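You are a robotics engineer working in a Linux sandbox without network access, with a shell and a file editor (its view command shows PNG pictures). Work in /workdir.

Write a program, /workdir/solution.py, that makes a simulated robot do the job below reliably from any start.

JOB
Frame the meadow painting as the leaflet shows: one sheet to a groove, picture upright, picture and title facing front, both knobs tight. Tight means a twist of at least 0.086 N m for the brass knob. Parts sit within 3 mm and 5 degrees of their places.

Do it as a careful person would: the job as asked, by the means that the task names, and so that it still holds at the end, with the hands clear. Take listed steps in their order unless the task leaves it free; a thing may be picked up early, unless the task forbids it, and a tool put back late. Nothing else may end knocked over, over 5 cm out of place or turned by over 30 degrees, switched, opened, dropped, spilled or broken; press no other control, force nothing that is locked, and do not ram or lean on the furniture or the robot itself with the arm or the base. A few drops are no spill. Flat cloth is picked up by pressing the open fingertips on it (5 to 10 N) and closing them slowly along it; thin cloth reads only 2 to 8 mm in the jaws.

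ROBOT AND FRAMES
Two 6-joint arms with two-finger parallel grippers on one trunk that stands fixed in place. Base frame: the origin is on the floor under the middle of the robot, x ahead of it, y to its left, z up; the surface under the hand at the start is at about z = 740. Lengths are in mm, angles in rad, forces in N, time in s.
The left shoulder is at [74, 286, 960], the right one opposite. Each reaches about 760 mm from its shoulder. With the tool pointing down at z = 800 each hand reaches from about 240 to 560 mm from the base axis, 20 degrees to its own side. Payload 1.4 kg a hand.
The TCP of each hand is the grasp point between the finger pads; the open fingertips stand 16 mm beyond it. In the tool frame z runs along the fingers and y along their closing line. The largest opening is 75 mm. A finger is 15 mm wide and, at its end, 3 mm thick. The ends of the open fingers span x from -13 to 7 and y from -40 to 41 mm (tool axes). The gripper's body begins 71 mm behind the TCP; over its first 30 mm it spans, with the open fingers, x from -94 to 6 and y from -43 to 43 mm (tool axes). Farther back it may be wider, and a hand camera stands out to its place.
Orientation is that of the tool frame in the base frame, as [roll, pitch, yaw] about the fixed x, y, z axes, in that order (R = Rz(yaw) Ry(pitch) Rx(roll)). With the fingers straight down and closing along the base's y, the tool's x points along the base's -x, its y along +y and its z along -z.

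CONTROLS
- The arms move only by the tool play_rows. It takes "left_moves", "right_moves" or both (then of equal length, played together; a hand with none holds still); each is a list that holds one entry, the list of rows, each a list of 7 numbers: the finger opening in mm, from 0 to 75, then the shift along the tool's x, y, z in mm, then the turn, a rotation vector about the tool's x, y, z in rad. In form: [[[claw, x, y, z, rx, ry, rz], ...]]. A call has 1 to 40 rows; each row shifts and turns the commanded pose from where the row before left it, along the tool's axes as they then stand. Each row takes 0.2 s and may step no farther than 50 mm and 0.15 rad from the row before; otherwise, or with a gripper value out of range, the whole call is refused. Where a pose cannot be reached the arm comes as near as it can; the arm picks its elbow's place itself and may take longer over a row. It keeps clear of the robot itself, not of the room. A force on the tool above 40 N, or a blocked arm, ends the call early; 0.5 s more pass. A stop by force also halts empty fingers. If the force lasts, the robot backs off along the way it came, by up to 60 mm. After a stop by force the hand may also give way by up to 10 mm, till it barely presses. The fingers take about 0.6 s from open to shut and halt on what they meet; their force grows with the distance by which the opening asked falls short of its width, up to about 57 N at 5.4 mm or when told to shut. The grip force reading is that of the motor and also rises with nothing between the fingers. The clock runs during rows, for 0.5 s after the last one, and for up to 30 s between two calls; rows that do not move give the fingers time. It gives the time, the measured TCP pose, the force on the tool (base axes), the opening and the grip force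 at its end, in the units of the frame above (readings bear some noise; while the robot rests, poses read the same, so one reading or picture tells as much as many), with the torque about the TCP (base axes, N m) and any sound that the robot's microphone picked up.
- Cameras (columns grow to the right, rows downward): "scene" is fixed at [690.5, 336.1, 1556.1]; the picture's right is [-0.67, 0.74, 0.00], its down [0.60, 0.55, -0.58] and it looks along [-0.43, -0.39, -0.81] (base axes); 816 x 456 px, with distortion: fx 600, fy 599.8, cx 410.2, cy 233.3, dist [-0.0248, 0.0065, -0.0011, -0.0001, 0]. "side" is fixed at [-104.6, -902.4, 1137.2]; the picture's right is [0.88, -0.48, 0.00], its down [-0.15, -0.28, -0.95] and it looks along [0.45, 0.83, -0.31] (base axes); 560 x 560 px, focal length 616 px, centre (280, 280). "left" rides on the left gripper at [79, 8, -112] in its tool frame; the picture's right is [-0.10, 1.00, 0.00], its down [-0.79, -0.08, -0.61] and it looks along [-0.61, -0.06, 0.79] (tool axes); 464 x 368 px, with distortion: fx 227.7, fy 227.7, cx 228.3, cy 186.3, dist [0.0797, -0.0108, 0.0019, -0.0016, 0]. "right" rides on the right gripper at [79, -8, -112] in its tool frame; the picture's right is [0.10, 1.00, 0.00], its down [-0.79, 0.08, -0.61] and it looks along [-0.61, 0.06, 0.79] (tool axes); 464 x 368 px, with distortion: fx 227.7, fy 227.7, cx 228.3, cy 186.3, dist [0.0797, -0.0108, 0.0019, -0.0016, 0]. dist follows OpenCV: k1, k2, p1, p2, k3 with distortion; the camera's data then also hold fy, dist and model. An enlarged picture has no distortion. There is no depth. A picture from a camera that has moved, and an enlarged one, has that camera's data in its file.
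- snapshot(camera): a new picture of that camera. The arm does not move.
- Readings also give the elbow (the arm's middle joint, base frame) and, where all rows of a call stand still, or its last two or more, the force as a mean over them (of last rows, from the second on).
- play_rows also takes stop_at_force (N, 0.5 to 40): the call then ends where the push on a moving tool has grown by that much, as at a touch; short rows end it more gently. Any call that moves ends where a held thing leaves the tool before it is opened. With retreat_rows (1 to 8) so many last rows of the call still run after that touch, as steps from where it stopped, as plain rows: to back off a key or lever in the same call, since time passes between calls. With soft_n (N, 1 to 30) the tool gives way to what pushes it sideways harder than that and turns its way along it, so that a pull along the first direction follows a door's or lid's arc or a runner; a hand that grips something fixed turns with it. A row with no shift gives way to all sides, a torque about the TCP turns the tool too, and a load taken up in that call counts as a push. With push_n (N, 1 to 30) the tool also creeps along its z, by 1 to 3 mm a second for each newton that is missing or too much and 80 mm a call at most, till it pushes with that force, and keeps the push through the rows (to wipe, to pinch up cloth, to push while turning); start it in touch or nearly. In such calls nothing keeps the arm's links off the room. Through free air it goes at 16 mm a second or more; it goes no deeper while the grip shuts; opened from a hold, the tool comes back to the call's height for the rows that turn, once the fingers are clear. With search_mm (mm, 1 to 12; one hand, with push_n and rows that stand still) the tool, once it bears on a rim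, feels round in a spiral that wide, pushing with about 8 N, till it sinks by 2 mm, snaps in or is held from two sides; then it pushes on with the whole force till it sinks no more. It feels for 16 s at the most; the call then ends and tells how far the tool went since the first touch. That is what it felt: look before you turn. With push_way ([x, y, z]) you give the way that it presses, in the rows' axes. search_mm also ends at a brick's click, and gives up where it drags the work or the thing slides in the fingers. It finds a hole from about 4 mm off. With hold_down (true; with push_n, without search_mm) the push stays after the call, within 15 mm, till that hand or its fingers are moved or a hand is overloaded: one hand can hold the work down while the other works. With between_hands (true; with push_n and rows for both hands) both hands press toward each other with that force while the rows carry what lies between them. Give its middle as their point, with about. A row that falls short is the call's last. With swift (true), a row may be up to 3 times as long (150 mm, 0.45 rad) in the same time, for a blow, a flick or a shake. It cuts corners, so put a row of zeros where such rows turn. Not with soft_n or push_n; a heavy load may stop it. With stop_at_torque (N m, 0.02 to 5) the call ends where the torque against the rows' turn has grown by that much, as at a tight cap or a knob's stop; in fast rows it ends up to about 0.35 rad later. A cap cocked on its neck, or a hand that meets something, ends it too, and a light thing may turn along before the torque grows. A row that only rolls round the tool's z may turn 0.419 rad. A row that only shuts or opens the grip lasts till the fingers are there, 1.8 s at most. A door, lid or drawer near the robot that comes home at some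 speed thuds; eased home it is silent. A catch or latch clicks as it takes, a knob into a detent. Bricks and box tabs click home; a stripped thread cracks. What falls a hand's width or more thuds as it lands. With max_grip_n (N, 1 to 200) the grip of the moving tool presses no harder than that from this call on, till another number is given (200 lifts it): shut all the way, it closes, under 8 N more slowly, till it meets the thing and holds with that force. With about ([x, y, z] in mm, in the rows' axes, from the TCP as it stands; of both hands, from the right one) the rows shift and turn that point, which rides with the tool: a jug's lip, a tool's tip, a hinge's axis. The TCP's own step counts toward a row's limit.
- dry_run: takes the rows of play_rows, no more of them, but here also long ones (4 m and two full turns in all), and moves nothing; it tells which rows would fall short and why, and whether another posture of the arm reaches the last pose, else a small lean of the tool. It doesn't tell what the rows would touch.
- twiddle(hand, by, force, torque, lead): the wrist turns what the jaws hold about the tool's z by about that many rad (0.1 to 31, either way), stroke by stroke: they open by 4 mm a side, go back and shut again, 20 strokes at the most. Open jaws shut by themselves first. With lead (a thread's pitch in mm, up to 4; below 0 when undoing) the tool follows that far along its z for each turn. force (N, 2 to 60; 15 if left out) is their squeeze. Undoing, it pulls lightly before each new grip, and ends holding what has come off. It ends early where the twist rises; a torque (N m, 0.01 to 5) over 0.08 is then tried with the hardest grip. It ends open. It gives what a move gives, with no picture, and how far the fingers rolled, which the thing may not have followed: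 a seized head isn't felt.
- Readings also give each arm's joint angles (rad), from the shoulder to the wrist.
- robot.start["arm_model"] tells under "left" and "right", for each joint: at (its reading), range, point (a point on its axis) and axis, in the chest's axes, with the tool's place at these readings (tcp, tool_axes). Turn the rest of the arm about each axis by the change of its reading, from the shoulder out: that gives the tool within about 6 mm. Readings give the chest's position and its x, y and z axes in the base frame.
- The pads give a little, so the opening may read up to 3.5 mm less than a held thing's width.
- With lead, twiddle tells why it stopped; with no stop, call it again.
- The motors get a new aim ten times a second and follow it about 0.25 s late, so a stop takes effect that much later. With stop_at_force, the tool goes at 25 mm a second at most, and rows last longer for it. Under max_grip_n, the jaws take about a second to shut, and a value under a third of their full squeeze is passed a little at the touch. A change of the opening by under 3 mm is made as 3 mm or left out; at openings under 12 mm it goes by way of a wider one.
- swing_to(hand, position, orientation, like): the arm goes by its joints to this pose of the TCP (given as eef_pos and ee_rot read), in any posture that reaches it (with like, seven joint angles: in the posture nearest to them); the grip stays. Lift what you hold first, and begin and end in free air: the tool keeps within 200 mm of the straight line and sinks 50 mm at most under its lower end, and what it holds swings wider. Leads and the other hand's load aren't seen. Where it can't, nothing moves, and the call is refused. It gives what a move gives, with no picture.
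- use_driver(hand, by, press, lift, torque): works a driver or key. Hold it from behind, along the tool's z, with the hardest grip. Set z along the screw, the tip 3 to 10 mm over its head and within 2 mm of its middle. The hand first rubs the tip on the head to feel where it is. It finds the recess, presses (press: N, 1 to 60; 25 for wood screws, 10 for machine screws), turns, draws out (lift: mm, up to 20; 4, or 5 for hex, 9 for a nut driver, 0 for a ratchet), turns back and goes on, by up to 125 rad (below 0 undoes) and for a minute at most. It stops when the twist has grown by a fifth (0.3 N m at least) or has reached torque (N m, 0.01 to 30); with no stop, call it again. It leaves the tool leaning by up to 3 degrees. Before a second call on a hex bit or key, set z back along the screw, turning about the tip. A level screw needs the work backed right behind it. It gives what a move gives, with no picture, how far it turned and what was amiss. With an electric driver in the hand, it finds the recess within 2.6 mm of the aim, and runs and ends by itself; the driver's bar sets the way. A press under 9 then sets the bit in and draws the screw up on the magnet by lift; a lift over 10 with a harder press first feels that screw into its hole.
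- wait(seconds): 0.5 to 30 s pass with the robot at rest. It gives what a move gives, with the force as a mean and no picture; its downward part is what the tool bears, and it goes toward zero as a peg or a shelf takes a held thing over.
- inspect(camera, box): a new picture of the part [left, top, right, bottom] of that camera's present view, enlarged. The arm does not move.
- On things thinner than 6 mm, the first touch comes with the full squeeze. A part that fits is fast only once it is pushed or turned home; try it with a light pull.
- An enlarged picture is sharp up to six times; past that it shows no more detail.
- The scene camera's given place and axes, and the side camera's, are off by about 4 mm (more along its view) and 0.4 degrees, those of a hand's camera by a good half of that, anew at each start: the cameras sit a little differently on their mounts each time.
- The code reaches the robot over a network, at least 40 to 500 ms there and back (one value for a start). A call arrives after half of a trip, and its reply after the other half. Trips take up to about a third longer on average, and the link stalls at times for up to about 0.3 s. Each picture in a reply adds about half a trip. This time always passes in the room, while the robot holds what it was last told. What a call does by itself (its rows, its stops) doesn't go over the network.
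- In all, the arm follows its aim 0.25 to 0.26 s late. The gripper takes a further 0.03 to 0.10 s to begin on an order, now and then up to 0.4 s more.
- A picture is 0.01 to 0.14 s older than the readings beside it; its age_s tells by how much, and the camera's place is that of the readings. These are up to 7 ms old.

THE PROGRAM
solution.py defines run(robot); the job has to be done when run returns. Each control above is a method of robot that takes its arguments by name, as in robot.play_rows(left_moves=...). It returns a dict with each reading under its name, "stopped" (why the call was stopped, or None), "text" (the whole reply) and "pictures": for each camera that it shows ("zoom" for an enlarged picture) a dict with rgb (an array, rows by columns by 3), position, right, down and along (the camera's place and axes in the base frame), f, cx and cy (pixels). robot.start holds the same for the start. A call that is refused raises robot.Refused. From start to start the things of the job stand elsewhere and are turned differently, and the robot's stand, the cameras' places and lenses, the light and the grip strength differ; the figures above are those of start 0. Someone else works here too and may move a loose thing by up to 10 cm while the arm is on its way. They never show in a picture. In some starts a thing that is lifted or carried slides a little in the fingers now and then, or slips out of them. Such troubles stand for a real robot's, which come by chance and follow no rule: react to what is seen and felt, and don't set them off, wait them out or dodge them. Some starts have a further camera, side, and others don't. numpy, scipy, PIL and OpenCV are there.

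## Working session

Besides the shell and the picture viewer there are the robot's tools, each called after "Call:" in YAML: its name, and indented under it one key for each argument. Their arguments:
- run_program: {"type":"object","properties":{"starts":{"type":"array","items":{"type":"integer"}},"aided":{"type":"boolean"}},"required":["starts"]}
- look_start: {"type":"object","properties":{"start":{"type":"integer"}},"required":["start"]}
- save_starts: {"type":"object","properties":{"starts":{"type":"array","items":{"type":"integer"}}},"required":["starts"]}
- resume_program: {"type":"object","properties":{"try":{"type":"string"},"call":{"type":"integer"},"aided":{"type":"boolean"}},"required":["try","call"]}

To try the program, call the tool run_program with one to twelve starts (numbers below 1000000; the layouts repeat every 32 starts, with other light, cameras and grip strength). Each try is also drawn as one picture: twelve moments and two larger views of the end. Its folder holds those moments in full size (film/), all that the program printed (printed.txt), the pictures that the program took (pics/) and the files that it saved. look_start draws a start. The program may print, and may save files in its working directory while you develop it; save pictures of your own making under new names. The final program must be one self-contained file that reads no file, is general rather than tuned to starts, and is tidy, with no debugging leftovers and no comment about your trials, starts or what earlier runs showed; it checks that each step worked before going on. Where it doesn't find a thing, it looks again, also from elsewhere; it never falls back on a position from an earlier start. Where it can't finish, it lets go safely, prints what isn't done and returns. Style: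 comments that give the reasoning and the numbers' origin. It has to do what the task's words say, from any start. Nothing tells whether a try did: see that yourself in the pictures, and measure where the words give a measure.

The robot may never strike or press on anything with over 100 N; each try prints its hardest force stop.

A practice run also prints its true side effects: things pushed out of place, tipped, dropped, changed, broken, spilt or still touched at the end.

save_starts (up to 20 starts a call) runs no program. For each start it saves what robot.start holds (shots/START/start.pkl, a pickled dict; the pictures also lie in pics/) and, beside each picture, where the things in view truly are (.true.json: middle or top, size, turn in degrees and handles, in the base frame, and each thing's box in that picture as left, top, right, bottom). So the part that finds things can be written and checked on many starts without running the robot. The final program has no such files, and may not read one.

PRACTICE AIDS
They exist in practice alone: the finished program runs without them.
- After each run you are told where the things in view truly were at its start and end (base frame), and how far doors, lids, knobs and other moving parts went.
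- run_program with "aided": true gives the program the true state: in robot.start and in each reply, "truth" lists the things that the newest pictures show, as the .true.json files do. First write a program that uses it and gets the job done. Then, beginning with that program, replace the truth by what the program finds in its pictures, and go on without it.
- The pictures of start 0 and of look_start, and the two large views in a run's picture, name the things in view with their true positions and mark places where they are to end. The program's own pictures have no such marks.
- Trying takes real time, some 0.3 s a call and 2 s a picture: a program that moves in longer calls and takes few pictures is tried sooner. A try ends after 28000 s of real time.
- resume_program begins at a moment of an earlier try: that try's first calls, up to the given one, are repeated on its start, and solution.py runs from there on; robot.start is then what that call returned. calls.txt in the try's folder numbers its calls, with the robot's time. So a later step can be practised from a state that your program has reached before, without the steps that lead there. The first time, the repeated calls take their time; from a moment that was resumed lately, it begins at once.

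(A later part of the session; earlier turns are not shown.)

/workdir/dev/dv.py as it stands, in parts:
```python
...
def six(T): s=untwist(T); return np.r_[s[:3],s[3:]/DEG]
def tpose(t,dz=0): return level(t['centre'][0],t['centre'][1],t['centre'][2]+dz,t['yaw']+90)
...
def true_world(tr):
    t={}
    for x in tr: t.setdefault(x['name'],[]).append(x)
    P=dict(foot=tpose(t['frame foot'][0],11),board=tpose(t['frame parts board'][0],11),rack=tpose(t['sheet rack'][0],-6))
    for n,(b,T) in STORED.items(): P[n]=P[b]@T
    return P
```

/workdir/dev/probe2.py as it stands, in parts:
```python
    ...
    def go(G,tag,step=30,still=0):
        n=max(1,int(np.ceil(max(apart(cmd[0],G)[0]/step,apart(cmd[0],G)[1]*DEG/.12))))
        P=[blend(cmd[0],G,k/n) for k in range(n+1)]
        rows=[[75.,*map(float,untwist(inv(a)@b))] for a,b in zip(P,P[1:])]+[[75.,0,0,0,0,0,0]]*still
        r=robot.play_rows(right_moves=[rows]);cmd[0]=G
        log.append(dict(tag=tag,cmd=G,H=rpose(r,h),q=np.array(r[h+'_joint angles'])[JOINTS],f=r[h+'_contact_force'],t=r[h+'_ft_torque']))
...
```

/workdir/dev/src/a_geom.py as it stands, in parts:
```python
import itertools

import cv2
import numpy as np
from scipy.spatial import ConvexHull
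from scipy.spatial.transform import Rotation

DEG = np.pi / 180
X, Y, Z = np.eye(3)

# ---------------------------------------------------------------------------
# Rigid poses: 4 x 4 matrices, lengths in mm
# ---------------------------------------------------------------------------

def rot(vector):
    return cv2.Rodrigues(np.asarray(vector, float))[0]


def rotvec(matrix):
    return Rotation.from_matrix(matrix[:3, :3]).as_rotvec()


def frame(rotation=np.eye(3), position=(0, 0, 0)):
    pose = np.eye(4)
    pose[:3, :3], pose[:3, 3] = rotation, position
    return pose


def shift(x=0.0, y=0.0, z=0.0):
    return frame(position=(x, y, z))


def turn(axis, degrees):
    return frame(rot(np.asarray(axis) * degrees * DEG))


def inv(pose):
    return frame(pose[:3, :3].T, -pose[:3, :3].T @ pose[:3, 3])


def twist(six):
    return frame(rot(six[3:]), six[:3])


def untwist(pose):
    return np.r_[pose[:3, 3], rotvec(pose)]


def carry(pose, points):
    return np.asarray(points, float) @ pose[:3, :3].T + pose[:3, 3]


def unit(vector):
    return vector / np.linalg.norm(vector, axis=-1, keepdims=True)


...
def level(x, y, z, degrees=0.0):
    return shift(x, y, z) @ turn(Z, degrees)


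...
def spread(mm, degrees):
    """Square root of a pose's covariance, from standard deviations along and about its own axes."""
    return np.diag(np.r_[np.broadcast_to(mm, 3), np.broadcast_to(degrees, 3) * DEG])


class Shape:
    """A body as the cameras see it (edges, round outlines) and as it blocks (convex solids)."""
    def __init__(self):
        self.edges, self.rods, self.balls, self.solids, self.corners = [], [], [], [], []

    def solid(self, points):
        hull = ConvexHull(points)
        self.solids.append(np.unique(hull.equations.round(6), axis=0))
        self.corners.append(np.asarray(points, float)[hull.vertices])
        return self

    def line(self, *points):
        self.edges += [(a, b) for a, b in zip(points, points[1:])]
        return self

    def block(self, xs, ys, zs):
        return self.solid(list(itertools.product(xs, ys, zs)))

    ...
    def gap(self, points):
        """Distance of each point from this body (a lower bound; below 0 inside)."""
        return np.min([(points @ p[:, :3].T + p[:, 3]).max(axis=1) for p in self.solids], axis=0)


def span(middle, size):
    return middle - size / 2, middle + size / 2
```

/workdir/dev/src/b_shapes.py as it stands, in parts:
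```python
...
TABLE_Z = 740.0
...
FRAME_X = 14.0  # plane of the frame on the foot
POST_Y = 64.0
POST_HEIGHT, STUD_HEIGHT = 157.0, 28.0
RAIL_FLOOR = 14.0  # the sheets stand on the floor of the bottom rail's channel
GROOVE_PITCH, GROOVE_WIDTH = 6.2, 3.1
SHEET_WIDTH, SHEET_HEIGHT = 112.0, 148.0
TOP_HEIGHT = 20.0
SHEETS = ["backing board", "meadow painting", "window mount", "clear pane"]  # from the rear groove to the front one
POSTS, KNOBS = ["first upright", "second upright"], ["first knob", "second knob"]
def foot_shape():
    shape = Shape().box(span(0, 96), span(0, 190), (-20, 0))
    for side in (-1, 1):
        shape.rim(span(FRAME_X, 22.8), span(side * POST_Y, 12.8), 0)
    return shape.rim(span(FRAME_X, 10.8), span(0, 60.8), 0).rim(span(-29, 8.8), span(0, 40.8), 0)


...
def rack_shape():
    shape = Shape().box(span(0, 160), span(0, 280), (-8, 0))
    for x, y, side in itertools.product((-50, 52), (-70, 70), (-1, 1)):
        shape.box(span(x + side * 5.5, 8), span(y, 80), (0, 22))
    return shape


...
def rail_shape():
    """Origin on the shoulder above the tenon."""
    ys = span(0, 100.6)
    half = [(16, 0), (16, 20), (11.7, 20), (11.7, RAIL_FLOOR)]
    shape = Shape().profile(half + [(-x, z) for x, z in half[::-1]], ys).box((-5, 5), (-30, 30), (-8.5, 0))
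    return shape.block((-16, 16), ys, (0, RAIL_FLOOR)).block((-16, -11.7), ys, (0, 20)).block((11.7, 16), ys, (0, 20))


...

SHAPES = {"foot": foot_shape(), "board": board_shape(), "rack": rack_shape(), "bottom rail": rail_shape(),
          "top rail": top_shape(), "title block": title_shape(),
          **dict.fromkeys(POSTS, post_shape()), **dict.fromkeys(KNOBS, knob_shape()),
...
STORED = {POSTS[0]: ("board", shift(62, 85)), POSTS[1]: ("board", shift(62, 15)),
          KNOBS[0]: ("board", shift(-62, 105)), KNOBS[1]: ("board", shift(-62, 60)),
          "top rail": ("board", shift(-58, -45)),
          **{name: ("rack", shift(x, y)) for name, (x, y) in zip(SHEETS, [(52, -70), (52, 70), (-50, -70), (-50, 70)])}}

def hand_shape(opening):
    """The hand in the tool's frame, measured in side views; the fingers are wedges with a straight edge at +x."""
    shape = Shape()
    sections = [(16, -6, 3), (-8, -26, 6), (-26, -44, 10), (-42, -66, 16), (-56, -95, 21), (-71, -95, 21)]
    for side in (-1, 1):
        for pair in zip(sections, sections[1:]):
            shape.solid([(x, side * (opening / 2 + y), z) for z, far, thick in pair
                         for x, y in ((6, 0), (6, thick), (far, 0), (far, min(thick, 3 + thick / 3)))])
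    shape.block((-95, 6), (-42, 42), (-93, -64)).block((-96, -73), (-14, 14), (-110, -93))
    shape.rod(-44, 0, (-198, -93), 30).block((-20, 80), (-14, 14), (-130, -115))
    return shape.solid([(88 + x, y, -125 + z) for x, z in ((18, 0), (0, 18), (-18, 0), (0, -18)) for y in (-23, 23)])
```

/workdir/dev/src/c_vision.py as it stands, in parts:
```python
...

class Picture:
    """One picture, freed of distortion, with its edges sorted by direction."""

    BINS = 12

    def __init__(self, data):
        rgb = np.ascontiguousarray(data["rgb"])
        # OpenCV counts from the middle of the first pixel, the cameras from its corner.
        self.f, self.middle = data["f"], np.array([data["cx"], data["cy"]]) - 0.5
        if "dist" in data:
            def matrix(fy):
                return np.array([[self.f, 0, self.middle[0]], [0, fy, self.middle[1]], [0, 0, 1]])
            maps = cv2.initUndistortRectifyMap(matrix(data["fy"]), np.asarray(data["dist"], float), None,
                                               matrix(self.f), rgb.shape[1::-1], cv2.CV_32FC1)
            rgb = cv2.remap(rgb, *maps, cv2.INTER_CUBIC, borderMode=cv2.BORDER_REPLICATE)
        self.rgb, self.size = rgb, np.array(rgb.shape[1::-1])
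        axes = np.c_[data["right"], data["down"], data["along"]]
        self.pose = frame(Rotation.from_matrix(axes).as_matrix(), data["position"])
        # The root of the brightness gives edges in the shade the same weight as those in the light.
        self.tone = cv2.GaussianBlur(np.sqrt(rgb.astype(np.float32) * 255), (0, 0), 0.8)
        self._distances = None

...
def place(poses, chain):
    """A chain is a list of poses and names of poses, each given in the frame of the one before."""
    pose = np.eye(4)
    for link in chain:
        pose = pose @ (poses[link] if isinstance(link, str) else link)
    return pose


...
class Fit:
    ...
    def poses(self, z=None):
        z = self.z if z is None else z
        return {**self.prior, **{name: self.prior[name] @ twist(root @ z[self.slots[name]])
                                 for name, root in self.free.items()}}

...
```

```bash
cd /workdir
python - <<'EOF'
import pickle,numpy as np
R=pickle.load(open('/workdir/runs/006_start5/log.pkl','rb'))
L=R['log'] if isinstance(R,dict) else R
for e in L[:3]: print(e.get('tag'),e['pic']['rgb'].shape,{k:v for k,v in e['pic'].items() if k!='rgb'})
EOF
python - <<'EOF'
import re
s=open('/workdir/dev/src/a_geom.py').read()
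s=s.replace('''def rot(vector):
    return cv2.Rodrigues(np.asarray(vector, float))[0]
''','''def rot(vector):
    if np.ndim(vector) > 1:
        return Rotation.from_rotvec(vector).as_matrix()
    return cv2.Rodrigues(np.asarray(vector, float))[0]
''').replace('''    return Rotation.from_matrix(matrix[:3, :3]).as_rotvec()
''','''    return Rotation.from_matrix(matrix[..., :3, :3]).as_rotvec()
''').replace('''    pose = np.eye(4)
    pose[:3, :3], pose[:3, 3] = rotation, position
    return pose
''','''    pose = np.zeros(np.shape(rotation)[:-2] + (4, 4))
    pose[..., :3, :3], pose[..., :3, 3], pose[..., 3, 3] = rotation, position, 1
    return pose
''').replace('''    return frame(pose[:3, :3].T, -pose[:3, :3].T @ pose[:3, 3])
''','''    back = np.swapaxes(pose[..., :3, :3], -1, -2)
    return frame(back, -(back @ pose[..., :3, 3:])[..., 0])
''').replace('frame(rot(six[3:]), six[:3])','frame(rot(six[..., 3:]), six[..., :3])').replace('np.r_[pose[:3, 3], rotvec(pose)]','np.concatenate([pose[..., :3, 3], rotvec(pose)], axis=-1)').replace('''    return np.asarray(points, float) @ pose[:3, :3].T + pose[:3, 3]
''','''    """The points as moved by the pose; by a stack of poses, one set of points for each."""
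    offset = pose[:3, 3] if pose.ndim == 2 else pose[..., None, :3, 3]
    return np.asarray(points, float) @ np.swapaxes(pose[..., :3, :3], -1, -2) + offset
''').replace('# Rigid poses: 4 x 4 matrices, lengths in mm','# Rigid poses: 4 x 4 matrices or stacks of them, lengths in mm')
s=s.replace('''import cv2
import numpy as np
from scipy.spatial import ConvexHull
''','''import cv2
import numpy as np
from scipy.optimize import least_squares
from scipy.sparse.csgraph import dijkstra
from scipy.spatial import ConvexHull
from scipy.spatial.distance import cdist
''')
s=s.replace('''        self.corners.append(np.asarray(points, float)[hull.vertices])
''','''        self.corners = np.r_[self.corners, np.asarray(points, float)[hull.vertices]]
''').replace("self.edges, self.rods, self.balls, self.solids, self.corners = [], [], [], [], []","self.edges, self.rods, self.balls, self.solids, self.corners = [], [], [], [], np.zeros((0, 3))")
s=s.replace('''        """Distance of each point from this body (a lower bound; below 0 inside)."""
        return np.min([(points @ p[:, :3].T + p[:, 3]).max(axis=1) for p in self.solids], axis=0)
''','''        """Distance of each point from this body (a lower bound; below 0 inside)."""
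        beyond = points - np.clip(points, self.corners.min(axis=0), self.corners.max(axis=0))
        gap = np.sqrt(np.einsum("...k,...k->...", beyond, beyond))
        near = gap < 60
        faces = np.min([(p[:, :3] @ points[near].T + p[:, 3:]).max(axis=0) for p in self.solids], axis=0)
        gap[near] = np.where(gap[near] > 0, np.maximum(gap[near], faces), faces)
        return gap

    def beads(self, spacing=12):
        """Points on the corners and along the edges."""
        runs = [np.linspace(a, b, int(np.linalg.norm(np.subtract(a, b)) / spacing) + 2) for a, b in self.edges]
        points = np.concatenate([self.corners] + runs)
        return points[np.unique(np.round(points / 5), axis=0, return_index=True)[1]]
''')
open('/workdir/dev/src/a_geom.py','w').write(s)
EOF
cat > dev/src/d_kin.py <<'EOF'


# ---------------------------------------------------------------------------
# The arms: where the readings put a hand, and where it truly is
# ---------------------------------------------------------------------------

HANDS = ["left", "right"]
JOINTS = [0, 1, 3, 4, 5, 6]  # the readings list seven joints; the third is a dummy
LEVERS = np.array([450, 450, 350, 220, 180, 120])  # mm that the hand sweeps for a radian of each joint
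MASSES = np.array([0, 1.3, 1.0, 0.45, 0.4, 0.8])  # kg of each link; only the pattern of the sag rests on them

# What parts the true hand from its readings, as typical value and spread. The rows: the joints' zero (rad), their
# sag (rad per N m), their play (rad), the place of the arm's base, and the place of the camera on the hand.
FLAWS = np.array([np.array([0, 0, 0, 2, 0, 0]) * DEG, np.array([0, 0.04, 0.04, 0.3, 0.5, 0]) * DEG,
                  np.array([0, 0, 0, 0.18, 0.15, 0.1]) * DEG, [10, 0, 0, 0, -0.9 * DEG, 0], np.zeros(6)])
FLAW_SPREAD = np.array([np.array([1, 1, 1, 2, 1.7, 2.5]) * DEG, np.array([0, 0.03, 0.05, 0.12, 0.4, 0]) * DEG,
                        np.array([0, 0, 0, 0.05, 0.1, 0.1]) * DEG, np.diag(spread((8, 4, 3), (0.3, 0.5, 0.1))),
                        np.diag(spread(2, 0.25))])


def wrap(angle):
    return (angle + np.pi) % (2 * np.pi) - np.pi


def hand_balls(opening):
    """Balls (x, y, z, radius) that fill the hand; the radii hold a margin that grows away from the fingertips."""
    balls = []
    for z in (14.5, 10, 5, 0, -6, -13, -21, -30, -40, -51, -63):
        far, thick = (np.interp(-z, -FINGER[:, 0], FINGER[:, k]) for k in (1, 2))
        half = thick / 2
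        for x in np.linspace(6 - half, far + half, int((6 - far) / (thick + 5)) + 2):
            balls += [(x, side * (opening / 2 + half), z, half + 0.8 + (14.5 - z) / 25) for side in (-1, 1)]
    balls += [(x, y, -78.5, 21) for x in (-82, -57, -32, -7) for y in (-29, -10, 10, 29)] + [(-84, 0, -100, 21)]
    balls += [(-44, 0, z, 36) for z in (-110, -140, -170)] + [(x, 0, -122, 17) for x in (0, 22, 44, 66)]
    return np.array(balls + [(88, y, -125, 25) for y in (-10, 10)])


class Arm:
    """A turret, three joints in one upright plane, and a yaw and a roll joint whose axes meet."""

    def __init__(self, start, hand):
        model = start["arm_model"][hand]
        chest = frame(np.array(start["chest axes"]).T, start["chest position"])
        self.hand = hand
        self.at, self.range = np.array(model["at"])[JOINTS], np.array(model["range"])[JOINTS]
        self.points = carry(chest, np.array(model["point"])[JOINTS])
        self.axes = unit(np.array(model["axis"])[JOINTS] @ chest[:3, :3].T)
        self.tool = chest @ frame(Rotation.from_matrix(np.array(model["tool_axes"]).T).as_matrix(), model["tcp"])
        self.outward = np.cross(self.axes[1], Z)
        self.wrist = self.points[5] + self.axes[5] * ((self.points[4] - self.points[5]) @ self.axes[5])
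        self.screws = frame(np.cross(np.eye(3), self.axes[:, None]), np.cross(self.points, self.axes))
        self.screws[:, 3, 3] = 0
        self.weights = np.r_[(self.points[:4] + self.points[1:5]) / 2, carry(self.tool, [(-44, 0, -166), (-30, 0, -90)])]
        # Balls that fill the links: number of the link, middle, radius.
        yaw_motor = self.points[4] + 15 * unit(self.points[4] - self.wrist)
        self.limbs = ([(k, self.points[k] + part * (self.points[k + 1] - self.points[k]), 55)
                       for k in (1, 2) for part in (0, 0.25, 0.5, 0.75)] + [(2, self.points[3], 48), (3, yaw_motor, 48)])
        self.flaws = FLAWS
        self.slack = np.eye(4)  # what the last picture showed of the true pose beyond the flaws
        self.aim = self.reading(start)  # the commanded pose, from which the rows count
        self.joints = self.inverse(self.aim)[0]
        self.eye = inv(self.aim) @ camera_pose(start["pictures"][hand])
        self.claw = self.opening = start[hand + "_gripper_width"]  # as commanded and as read

    def reading(self, reply):
        return frame(Rotation.from_euler("xyz", reply[self.hand + "_ee_rot"]).as_matrix(), reply[self.hand + "_eef_pos"])

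    def links(self, joints):
        """How each link has moved from the model's own posture."""
        angle = (joints - self.at)[..., None, None]
        links = np.eye(4) + np.sin(angle) * self.screws + (1 - np.cos(angle)) * (self.screws @ self.screws)
        for k in range(1, 6):
            links[..., k, :, :] = links[..., k - 1, :, :] @ links[..., k, :, :]
        return links

    def forward(self, joints):
        """The tool's pose as it would be read."""
        return self.links(joints)[..., 5, :, :] @ self.tool

    def inverse(self, poses):
        """Joint angles (elbow up) for a stack of poses as read; NaN where a pose is out of reach."""
        moved = np.reshape(poses, (-1, 4, 4)) @ inv(self.tool)
        base, normal, yaw, roll = self.points[0], self.axes[1], self.axes[4], self.axes[5]
        wrist = moved[:, :3, :3] @ self.wrist + moved[:, :3, 3] - base
        swing = np.arctan2(wrist @ normal, wrist @ self.outward)
        back = rot(-swing[:, None] * Z)
        rest = back @ moved[:, :3, :3]

        def flat(vector):  # in the arm's plane, a joint's turn is a product of complex numbers
            return vector @ Z + 1j * (vector @ self.outward)

        straight = np.cross(yaw, normal) * np.sign(np.cross(yaw, normal) @ roll)
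        aside = np.cross(yaw, straight)
        lean_out = np.arcsin(np.clip(rest @ roll @ aside, -1, 1)) - np.arcsin(roll @ aside)
        pitch = np.angle(flat(rest @ roll) / flat(straight))
        upper, lower, palm = (flat(b - a) for a, b in zip(self.points[1:4], [*self.points[2:4], self.wrist]))
        reach = flat(np.einsum("nij,nj->ni", back, wrist)) - flat(self.points[1] - base) - palm * np.exp(1j * pitch)
        cosine = (np.abs(reach) ** 2 - abs(upper) ** 2 - abs(lower) ** 2) / (2 * abs(upper) * abs(lower))
        elbow = np.arccos(np.where(np.abs(cosine) < 1, cosine, np.nan)) - np.angle(lower / upper)
        shoulder = wrap(np.angle(reach) - np.angle(upper + lower * np.exp(1j * np.nan_to_num(elbow))))
        rest = rotvec(rot(-lean_out[:, None] * yaw) @ rot(-pitch[:, None] * normal) @ rest)
        turns = np.c_[swing * np.sign(self.axes[0, 2]), shoulder, elbow, pitch - shoulder - elbow, lean_out,
                      rest @ roll]
        middle = self.range.mean(axis=1)
        return middle + wrap(self.at + turns - middle)

    def room(self, joints):
        """How far (rad) the joints are from their nearest end; below 0 if past it or out of reach."""
        # A straight elbow and a wrist yawed all the way are singular, so these ends count as nearer.
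        low, high = self.range[:, 0] + (0, 0, 0.45, 0, 0.15, 0), self.range[:, 1] - (0, 0, 0, 0, 0.15, 0)
        return np.nan_to_num(np.minimum(joints - low, high - joints).min(axis=-1), nan=-1.0)

    def bend(self, joints, flaws):
        """By how much the true joints differ from their readings."""
        links = self.links(joints)
        points, weights = (np.einsum("...kij,kj->...ki", links[..., :3, :3], p) + links[..., :3, 3]
                           for p in (self.points, self.weights))
        axes = np.einsum("...kij,kj->...ki", links[..., :3, :3], self.axes)
        beyond = np.triu(np.ones((6, 6))) * MASSES
        moments = (beyond @ weights - beyond.sum(axis=1)[:, None] * points) / 1000
        torque = (np.cross(moments, -9.81 * Z) * axes).sum(axis=-1)
        return flaws[0] + flaws[1] * torque + flaws[2] * np.tanh(torque / 0.15)

    def stand(self, flaws):
        base = shift(*self.points[0])
        return base @ twist(flaws[3]) @ inv(base)

    def model(self, joints, flaws):
        """The tool's true pose, if the arm has these flaws."""
        return self.stand(flaws) @ self.forward(joints + self.bend(joints, flaws))

    def pose(self, joints=None):
        return self.slack @ self.model(self.joints if joints is None else joints, self.flaws)

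    def camera(self):
        """The camera's true pose in the tool's frame."""
        return self.eye @ twist(self.flaws[4])

    def solve(self, poses):
        """The joint readings at which the tool truly has these poses."""
        bent = self.inverse(inv(self.slack @ self.stand(self.flaws)) @ poses)
        joints = bent - self.bend(bent, self.flaws)
        return bent - self.bend(joints, self.flaws)

    def balls(self, joints, tool_balls):
        """Middles, for each posture, and radii of the balls on the links and on the tool."""
        links = self.stand(self.flaws) @ self.links(joints + self.bend(joints, self.flaws))
        limbs = np.stack([links[:, k, :3, :3] @ middle + links[:, k, :3, 3] for k, middle, _ in self.limbs], axis=1)
        middles = np.concatenate([limbs, carry(self.slack @ links[:, 5] @ self.tool, tool_balls[:, :3])], axis=1)
        return middles, np.r_[[radius for _, _, radius in self.limbs], tool_balls[:, 3]]
EOF
python - <<'EOF'
s=open('/workdir/dev/src/b_shapes.py').read()
s=s.replace('''def hand_shape(opening):
    """The hand in the tool's frame, measured in side views; the fingers are wedges with a straight edge at +x."""
    shape = Shape()
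    sections = [(16, -6, 3), (-8, -26, 6), (-26, -44, 10), (-42, -66, 16), (-56, -95, 21), (-71, -95, 21)]
    for side in (-1, 1):
        for pair in zip(sections, sections[1:]):
''','''# A finger is a wedge with a straight edge at x = 6. Its sections: z, the x of the slanting edge, thickness.
FINGER = np.array([(16, -6, 3), (-8, -26, 6), (-26, -44, 10), (-42, -66, 16), (-56, -95, 21), (-71, -95, 21)], float)


def hand_shape(opening):
    """The hand in the tool's frame, measured in side views."""
    shape = Shape()
    for side in (-1, 1):
        for pair in zip(FINGER, FINGER[1:]):
''')
s=s.replace('''SHAPES = {"foot": foot_shape(),''','''def leaflet_shape():
    """Origin under the lower edge of its sheet, which leans back by 30 degrees."""
    shape = Shape().line((0, -210, 0), (0, 210, 0), (153, 210, 265), (153, -210, 265), (0, -210, 0))
    return shape.solid([(x, y, z) for x, z in ((0, 0), (153, 265), (193, 0)) for y in (-210, 210)])


# The slab that the arms stand on, the mast behind them, and the table.
SURROUNDINGS = (Shape().block((-80, 166), span(0, 870), (795, 864)).block((-100, 30), span(0, 120), (860, 1800))
                .block((0, 2000), span(0, 3000), (TABLE_Z - 300, TABLE_Z)))

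SHAPES = {"leaflet": leaflet_shape(), "foot": foot_shape(),''').replace('''"rack": rack_shape(), "bottom rail": rail_shape(),
          "top rail"''','''"rack": rack_shape(),
          "bottom rail": rail_shape(), "top rail"''')
open('/workdir/dev/src/b_shapes.py','w').write(s)
s=open('/workdir/dev/src/c_vision.py').read()
s=s.replace('''class Picture:
''','''def camera_pose(data):
    axes = np.c_[data["right"], data["down"], data["along"]]
    return frame(Rotation.from_matrix(axes).as_matrix(), data["position"])


class Picture:
''').replace('''        self.rgb, self.size = rgb, np.array(rgb.shape[1::-1])
        axes = np.c_[data["right"], data["down"], data["along"]]
        self.pose = frame(Rotation.from_matrix(axes).as_matrix(), data["position"])
''','''        self.rgb, self.size, self.pose = rgb, np.array(rgb.shape[1::-1]), camera_pose(data)
''')
open('/workdir/dev/src/c_vision.py','w').write(s)
EOF
cat > dev/t10.py <<'EOF'
import glob
for f in sorted(glob.glob('dev/src/[a-d]_*.py'))+['dev/dv.py']: exec(open(f).read())
s=pickle.load(open('shots/0/start.pkl','rb'));A=Arm(s,'right');rg=np.random.default_rng(0)
q=A.joints+rg.uniform(-.3,.3,(1000,6));t=time.time();T=A.pose(q);q2=A.solve(T);print(np.nanmax(np.abs(q2-q)),time.time()-t,A.range)
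print(A.bend(A.joints,A.flaws)/DEG,A.joints,A.at,len(hand_balls(40)))
t=time.time();m,r=A.balls(q,hand_balls(40));print(m.shape,time.time()-t);t=time.time();SHAPES['rack'].gap(m-(400,-200,900));print(time.time()-t)
for n in SHAPES: print(n,len(SHAPES[n].beads()),end='; ')
EOF
python dev/t10.py
```

```text
finger75 (368, 464, 3) {'position': array([ 211. ,  170.4, 1134.5]), 'right': array([0.096 , 0.9953, 0.0017]), 'down': array([ 0.7845, -0.0767,  0.6154]), 'along': array([ 0.6127, -0.0578, -0.7882]), 'f': 227.7, 'cx': 228.3, 'cy': 186.3, 'fy': 227.7, 'dist': array([ 0.0797, -0.0108,  0.0019, -0.0016,  0.    ]), 'model': 'radial', 'age_s': 0.115}
finger75 (374, 464, 3) {'position': array([ 211. ,  170.4, 1134.5]), 'right': array([0.096 , 0.9953, 0.0017]), 'down': array([ 0.7845, -0.0767,  0.6154]), 'along': array([ 0.6127, -0.0578, -0.7882]), 'f': 511.2, 'cx': 227.7, 'cy': 184.5, 'age_s': 0.109}
finger40 (368, 464, 3) {'position': array([ 211. ,  170.4, 1134.5]), 'right': array([0.096 , 0.9953, 0.0017]), 'down': array([ 0.7845, -0.0767,  0.6153]), 'along': array([ 0.6127, -0.0578, -0.7882]), 'f': 227.7, 'cx': 228.3, 'cy': 186.3, 'fy': 227.7, 'dist': array([ 0.0797, -0.0108,  0.0019, -0.0016,  0.    ]), 'model': 'radial', 'age_s': 0.09}
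8.931806269518727e-05 0.011906147003173828 [[-2.58  3.02]
 [-1.54  2.06]
 [ 0.03  3.05]
 [-1.54  1.54]
 [ 0.03  3.11]
 [-2.06  2.06]]
[ 0.    0.23  0.21  1.99  0.07 -0.  ] [0.41 0.06 1.61 1.47 1.57 0.41] [0.41 0.06 1.61 1.47 1.57 0.41] 122
(1000, 132, 3) 0.007092475891113281
0.007170438766479492
leaflet 126; foot 144; board 180; rack 404; bottom rail 126; top rail 126; title block 54; first upright 167; second upright 167; first knob 50; second knob 50; backing board 46; meadow painting 46; window mount 46; clear pane 46; 
```

```bash
cd /workdir && cat > dev/src/e_grasps.py <<'EOF'


# ---------------------------------------------------------------------------
# How each part may be held, and where it belongs
# ---------------------------------------------------------------------------

class Grasps:
    """Poses of the tool in a part's frame, with the width between the pads and a cost for being awkward."""

    def __init__(self):
        self.tools, self.widths, self.costs, self.fits = np.zeros((0, 4, 4)), np.zeros(0), np.zeros(0), np.zeros(0, bool)

    def add(self, spots, closing, width, tilts, toward=-Z, cost=0.0, fits=True):
        """The fingertips reach down to the spots. Flat pads let the tool tilt only about their closing line.

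        `fits` tells whether the part can be put in its place from such a hold, or only be carried.
        """
        for spot, sign, tilt in itertools.product(np.array(spots, float), (1, -1), tilts):
            along = rot(closing * tilt * DEG) @ toward
            axes = np.c_[np.cross(sign * closing, along), sign * closing, along]
            pad, tips = axes @ (-2, 0, 9), np.array([(-6, 0, 16), (6, 0, 16)]) @ axes.T
            tool = frame(axes, spot - pad + toward * (pad @ toward - (tips @ toward).max()))
            self.tools, self.widths = np.r_[self.tools, [tool]], np.r_[self.widths, width]
            self.costs = np.r_[self.costs, cost + abs(tilt) / 60 + np.linalg.norm(spot[:2]) / 100]
            self.fits = np.r_[self.fits, fits]
        return self


TILTS = range(-60, 61, 10)
SHEET_HOLD = 14.0  # so deep the fingers reach over a sheet's upper edge


def rail_grasps():
    grasps = Grasps().add([(0, y, 7) for y in (-25, 0, 25)], X, 32, range(-40, 41, 10))
    for side in (-1, 1):
        # For a rail on its side: from that side, at an end, where the tenon is not in the way.
        grasps.add([(3 * side, y, 10) for y in (-43, 43)], Z, 20, range(-45, 46, 15), -side * X, fits=False)
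    return grasps


def title_grasps():
    # By its ends; tilted away from the plate's side, the hand would stand in the frame.
    grasps = Grasps().add([(0, 0, 2.5)], Y, 68, range(-70, -34, 5))
    grasps.add([(1, 0, 1)], Y, 68, range(-30, 41, 15), fits=False)
    for side in (-1, 1):
        grasps.add([(-5 * side, 0, 6.5)], Y, 68, range(-30, 31, 15), -side * X, fits=False)
    return grasps


def knob_grasps():
    grasps = Grasps()
    for angle in range(0, 180, 15):
        grasps.add([(0, 0, 2)], rot(Z * angle * DEG) @ X, 18, range(-30, 31, 10))
    return grasps


GRASPS = {
    # One finger goes into a mortise, the other round the foot's end.
    "foot": Grasps().add([(FRAME_X, side * 82.7, -9) for side in (-1, 1)], Y, 24.6, range(-40, 41, 10)),
    "bottom rail": rail_grasps(), "title block": title_grasps(),
    "top rail": Grasps().add([(0, y, 4) for y in (-25, 0, 25)], X, 32, TILTS),
    **dict.fromkeys(POSTS, Grasps().add([(0, 3, POST_HEIGHT - 28)], X, 32, TILTS)
                    .add([(0, 3, POST_HEIGHT - 28)], Y, 20, TILTS, cost=0.3)),
    **dict.fromkeys(KNOBS, knob_grasps()),
    **dict.fromkeys(SHEETS, Grasps().add([(0, y, SHEET_HEIGHT - SHEET_HOLD) for y in (-30, -15, 0, 15, 30)], X, 2,
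                                         range(-70, 71, 10)))}

FLIP = turn(Z, 180)
TOP_Z = POST_HEIGHT + TOP_HEIGHT
# Each part's place in the foot's frame. The first upright and the first knob go to the right.
SEATS = {POSTS[0]: shift(FRAME_X, -POST_Y), POSTS[1]: shift(FRAME_X, POST_Y) @ FLIP, "bottom rail": shift(FRAME_X),
         **{name: shift(FRAME_X + (1.5 - k) * GROOVE_PITCH, 0, RAIL_FLOOR) for k, name in enumerate(SHEETS)},
         "top rail": shift(FRAME_X, 0, POST_HEIGHT),
         KNOBS[0]: shift(FRAME_X, -POST_Y, TOP_Z), KNOBS[1]: shift(FRAME_X, POST_Y, TOP_Z), "title block": shift(-29)}
# How far a part slides into its seat: the length of the tenon, the groove or the stud.
DEPTHS = {**dict.fromkeys(POSTS, 16.0), **dict.fromkeys(SHEETS, POST_HEIGHT - RAIL_FLOOR), "bottom rail": 10.0,
          "top rail": STUD_HEIGHT, **dict.fromkeys(KNOBS, STUD_HEIGHT - TOP_HEIGHT), "title block": 10.0}

# The hand does not fit between the uprights, so it leans to the front with the bottom rail, which rolls over
# its front edge into the slot when it is let go.
RAIL_ROLL = 38.0


def releases(name):
    """The poses in the foot's frame at which the hand may let go of a part."""
    seat = SEATS[name]
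    if name in SHEETS:
        # The fingers are thicker than the gap to the next sheet; the groove guides the sheet the rest of the way.
        return [shift(z=SHEET_HOLD + 2.5) @ seat]
    if name == "bottom rail":
        seat = seat @ shift(-17.5, 0, 0.5) @ turn(Y, -RAIL_ROLL) @ shift(16)
    return [seat, seat @ FLIP] if name.endswith("rail") else [seat]


def open_width(name, width):
    """The opening on the way to and from a part: 3 mm a side in the foot's mortise, else up to 7."""
    return np.minimum(width + (7 if name == "foot" else 14), 75)
EOF
cat > dev/src/f_bench.py <<'EOF'


# ---------------------------------------------------------------------------
# What is known of the bench, and planning on it
# ---------------------------------------------------------------------------

BACK_OFF = 32.0  # the hand comes to a part, and leaves it, by this far along its fingers
BEADS = {name: shape.beads() for name, shape in SHAPES.items()}


class Bench:
    """Each thing's pose is kept in the frame of its holder: the table (None), another thing or a hand."""

    def __init__(self, start):
        self.arms = {hand: Arm(start, hand) for hand in HANDS}
        self.poses, self.holder, self.doubt = {}, {}, {}
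        self.random = np.random.default_rng(0)

    def imagine(self):
        """A copy in which things can be moved for trial."""
        other = copy.copy(self)
        other.poses, other.holder, other.doubt = dict(self.poses), dict(self.holder), dict(self.doubt)
        return other

    def chain(self, name):
        return [] if name is None else self.chain(self.holder.get(name)) + [name]

    def pose(self, name):
        first, *rest = self.chain(name)
        return (self.arms[first].pose() if first in HANDS else self.poses[first]) @ place(self.poses, rest)

    def put(self, name, pose, holder=None, doubt=spread(1, 0.5)):
        self.poses[name], self.holder[name], self.doubt[name] = pose, holder, doubt

    def things(self, holder):
        return [name for name in self.holder if self.holder[name] == holder]

    def tool_balls(self, arm, opening=None):
        """The balls of the hand and of what it holds."""
        balls = [hand_balls(arm.opening if opening is None else opening)]
        for name in self.things(arm.hand):
            balls.append(np.c_[carry(self.poses[name], BEADS[name]), np.zeros(len(BEADS[name]))])
        return np.concatenate(balls)

    def clearance(self, arm, joints, tool_balls, ignore=(), alone=False):
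        """For each posture, the least distance from the things, the arm's own links and, unless alone, the other arm."""
        middles, radii = arm.balls(joints, tool_balls)
        outer, own = middles[:, 6:], radii[6:]  # the upper arm cannot meet a thing
        gaps = [(SURROUNDINGS.gap(outer) - own).min(axis=1)]
        for name in self.holder:
            if name not in ignore and self.chain(name)[0] not in HANDS:
                gaps.append((SHAPES[name].gap(carry(inv(self.pose(name)), outer)) - own).min(axis=1))
        tool = slice(len(arm.limbs), None)
        for k in range(7):
            gaps.append((np.linalg.norm(middles[:, tool] - middles[:, k:k + 1], axis=2) - radii[tool] - radii[k]).min(axis=1))
        if not alone:
            other = self.other(arm)
            theirs, sizes = other.balls(other.joints[None], self.tool_balls(other))
            between = cdist(middles.reshape(-1, 3), theirs[0]) - sizes
            gaps.append((between.min(axis=1).reshape(len(joints), -1) - radii).min(axis=1) - 10)
        return np.min(gaps, axis=0)

    def other(self, arm):
        return self.arms[HANDS[arm.hand == HANDS[0]]]

    # Choosing holds ----------------------------------------------------------

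    def ease(self, arm, name, pose, lifts, chosen=None):
        """How well each grasp does for a part at that pose: 1 with room to spare, below 0 not at all.

        The hand has to get there along its fingers, and to reach the part as raised by each of the lifts.
        """
        grasps, trial = GRASPS[name], self.imagine()
        trial.put(name, pose)
        tools = pose @ grasps.tools
        steps = [tools, tools @ shift(z=-BACK_OFF / 2), tools @ shift(z=-BACK_OFF)] + [shift(z=z) @ tools for z in lifts]
        joints = arm.solve(np.concatenate(steps)).reshape(len(steps), -1, 6)
        ease = np.minimum(arm.room(joints).min(axis=0) / 0.2 - 0.15, 1)
        if chosen is not None:
            ease[~chosen] = -1
        for width in np.unique(grasps.widths[ease > 0]):
            pick = (ease > 0) & (grasps.widths == width)
            gap = trial.clearance(arm, joints[:, pick].reshape(-1, 6), hand_balls(open_width(name, width)), [name], True)
            # Fingertips come within a few millimetres of a top or a neighbour in every hold.
            ease[pick] = np.minimum(ease[pick], gap.reshape(len(steps), -1).min(axis=0) + 0.5)
        return ease

    def taking(self, arm, name, pose=None):
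        return self.ease(arm, name, self.pose(name) if pose is None else pose, [30])

    def fitting(self, arm, name):
        """Ease of each grasp (columns) for putting the part in its place at each of its releases (rows)."""
        foot = self.pose("foot")
        rise = SEATS[name][2, 3] + DEPTHS[name] + 12 - releases(name)[0][2, 3]
        return np.array([self.ease(arm, name, foot @ pose, [max(rise, 12) * part for part in (0.5, 1)], GRASPS[name].fits)
                         for pose in releases(name)])
EOF
sed -i 's/^import itertools/import copy\nimport itertools/' dev/src/a_geom.py
cat >> dev/dv.py <<'EOF'
def all_truth(n):
    t={}
    for f in glob.glob(f'shots/{n}/pics/*.true.json'):
        for x in json.load(open(f))['things']: t[(x['name'],tuple(x['centre']))]=x
    return list(t.values())
def truth_bench(B,tr):
    t={x['name']:x for x in tr};P=true_world(tr);flat=spread((3,3,0),(0,0,1))
    for n in('foot','board','rack'): B.put(n,P[n],None,flat)
    for n,(b,T) in STORED.items(): B.put(n,T,b)
    if 'frame leaflet' in t: L=tpose(t['frame leaflet']);L[2,3]=740;B.put('leaflet',L@shift(-96.5))
    else: B.put('leaflet',level(P['foot'][0,3]+110,P['foot'][1,3],740))
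    for n in('bottom rail','title block'):
        if n in t: B.put(n,tpose(t[n])@turn(Y,t[n]['tilt'])@shift(z=-5 if n[0]=='b' else -2))
    return B
import glob
EOF
cat > dev/t11.py <<'EOF'
import glob
for f in sorted(glob.glob('dev/src/[a-f]_*.py'))+['dev/dv.py']: exec(open(f).read())
s=pickle.load(open('shots/0/start.pkl','rb'));B=Bench(s)
hd=float(sys.argv[1]);t=time.time()
ys=range(-160,101,20);print('     ',*[f'{y:5d}' for y in ys])
res={}
for x in (300,330,360,390,420,450):
    for y in ys:
        T=B.imagine();T.put('foot',level(x,y,762,hd))
        for n in SEATS:
            if n not in SHEETS[:3]: res[n,x,y]=[T.fitting(a,n).max() for a in T.arms.values()]
            T.put(n,SEATS[n],'foot')
for n in SEATS:
    if n in SHEETS[:3]: continue
    print(n)
    for x in (300,330,360,390,420,450): print(f'{x:5d}',*['   '+''.join('.' if e<=0 else str(min(9,int(e*10))) for e in res[n,x,y]) for y in ys])
print(time.time()-t)
EOF
python dev/t11.py 0
```

```text
       -160  -140  -120  -100   -80   -60   -40   -20     0    20    40    60    80   100
first upright
  300    99    99    99    99    99    99    99    99    99    99    99    99    99    99
  330    99    99    99    99    99    99    99    99    99    99    99    99    99    99
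  360    99    99    99    99    99    99    99    99    99    99    99    99    99    99
  390    99    99    99    99    99    99    99    99    99    99    99    99    99    99
  420    99    99    99    99    99    99    99    99    99    99    99    99    99    99
  450    99    99    99    99    99    99    99    99    99    99    99    99    99    99
second upright
  300    99    99    99    99    99    99    99    99    99    99    99    99    99    99
  330    99    99    99    99    99    99    99    99    99    99    99    99    99    99
  360    99    99    99    99    99    99    99    99    99    99    99    99    99    99
  390    99    99    99    99    99    99    99    99    99    99    99    99    99    99
  420    99    99    99    99    99    99    99    99    99    99    99    99    99    99
  450    99    99    99    99    99    99    99    99    99    99    99    99    99    99
bottom rail
  300    52    52    53    54    54    55    55    55    55    55    55    55    45    45
  330    53    53    54    54    55    55    55    55    55    55    55    55    55    45
  360    54    55    55    55    55    55    55    55    55    55    55    55    55    55
  390    55    55    55    55    55    55    55    55    55    55    55    55    55    55
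  420    55    55    55    55    55    55    55    55    55    55    55    55    55    55
  450    55    55    55    55    55    55    55    55    55    55    55    55    55    55
clear pane
  300    99    99    99    99    99    99    99    99    99    99    99    99    99    99
  330    99    99    99    99    99    99    99    99    99    99    99    99    99    99
  360    99    99    99    99    99    99    99    99    99    99    99    99    99    99
  390    99    99    99    99    99    99    99    99    99    99    99    99    99    99
  420    98    99    99    99    99    99    99    99    99    99    99    99    99    99
  450    96    99    99    99    99    99    99    99    99    99    99    99    99    99
top rail
  300    99    99    99    99    99    99    99    99    99    99    99    99    99    99
  330    99    99    99    99    99    99    99    99    99    99    99    99    99    99
  360    99    99    99    99    99    99    99    99    99    99    99    99    99    99
  390    99    99    99    99    99    99    99    99    99    99    99    99    99    99
  420    99    99    99    99    99    99    99    99    99    99    99    99    99    99
  450    99    99    99    99    99    99    99    99    99    99    99    99    99    99
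first knob
  300    .9    .9    99    99    99    99    99    99    99    99    99    99    99    99
  330    .9    .9    .9    99    99    99    99    99    99    99    99    99    99    99
  360    .9    .9    .9    19    99    99    99    99    99    99    99    99    99    99
  390    .9    .9    .9    .9    .9    99    99    99    99    99    99    99    99    99
  420    .9    .9    .9    .9    .9    09    99    99    99    99    99    99    99    99
  450    .9    .9    .9    .9    .9    .9    .9    59    99    99    99    99    99    99
second knob
  300    99    99    99    99    99    99    99    99    99    99    99    99    99    99
  330    99    99    99    99    99    99    99    99    99    99    99    99    99    99
  360    99    99    99    99    99    99    99    99    99    99    99    99    99    91
  390    99    99    99    99    99    99    99    99    99    99    99    99    9.    9.
  420    99    99    99    99    99    99    99    99    99    99    99    90    9.    9.
  450    .9    99    99    99    99    99    99    99    99    95    9.    9.    9.    9.
title block
  300    ..    ..    ..    ..    ..    ..    ..    ..    ..    ..    ..    ..    ..    ..
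  330    ..    ..    ..    ..    ..    ..    ..    ..    ..    ..    ..    ..    ..    ..
  360    ..    ..    ..    ..    ..    ..    ..    ..    ..    ..    ..    ..    ..    ..
  390    3.    2.    1.    0.    ..    ..    ..    ..    ..    ..    ..    ..    ..    .0
  420    99    99    99    99    99    99    99    99    99    99    99    99    99    99
  450    99    99    99    99    99    99    99    99    99    99    99    99    99    99
21.478235721588135
```

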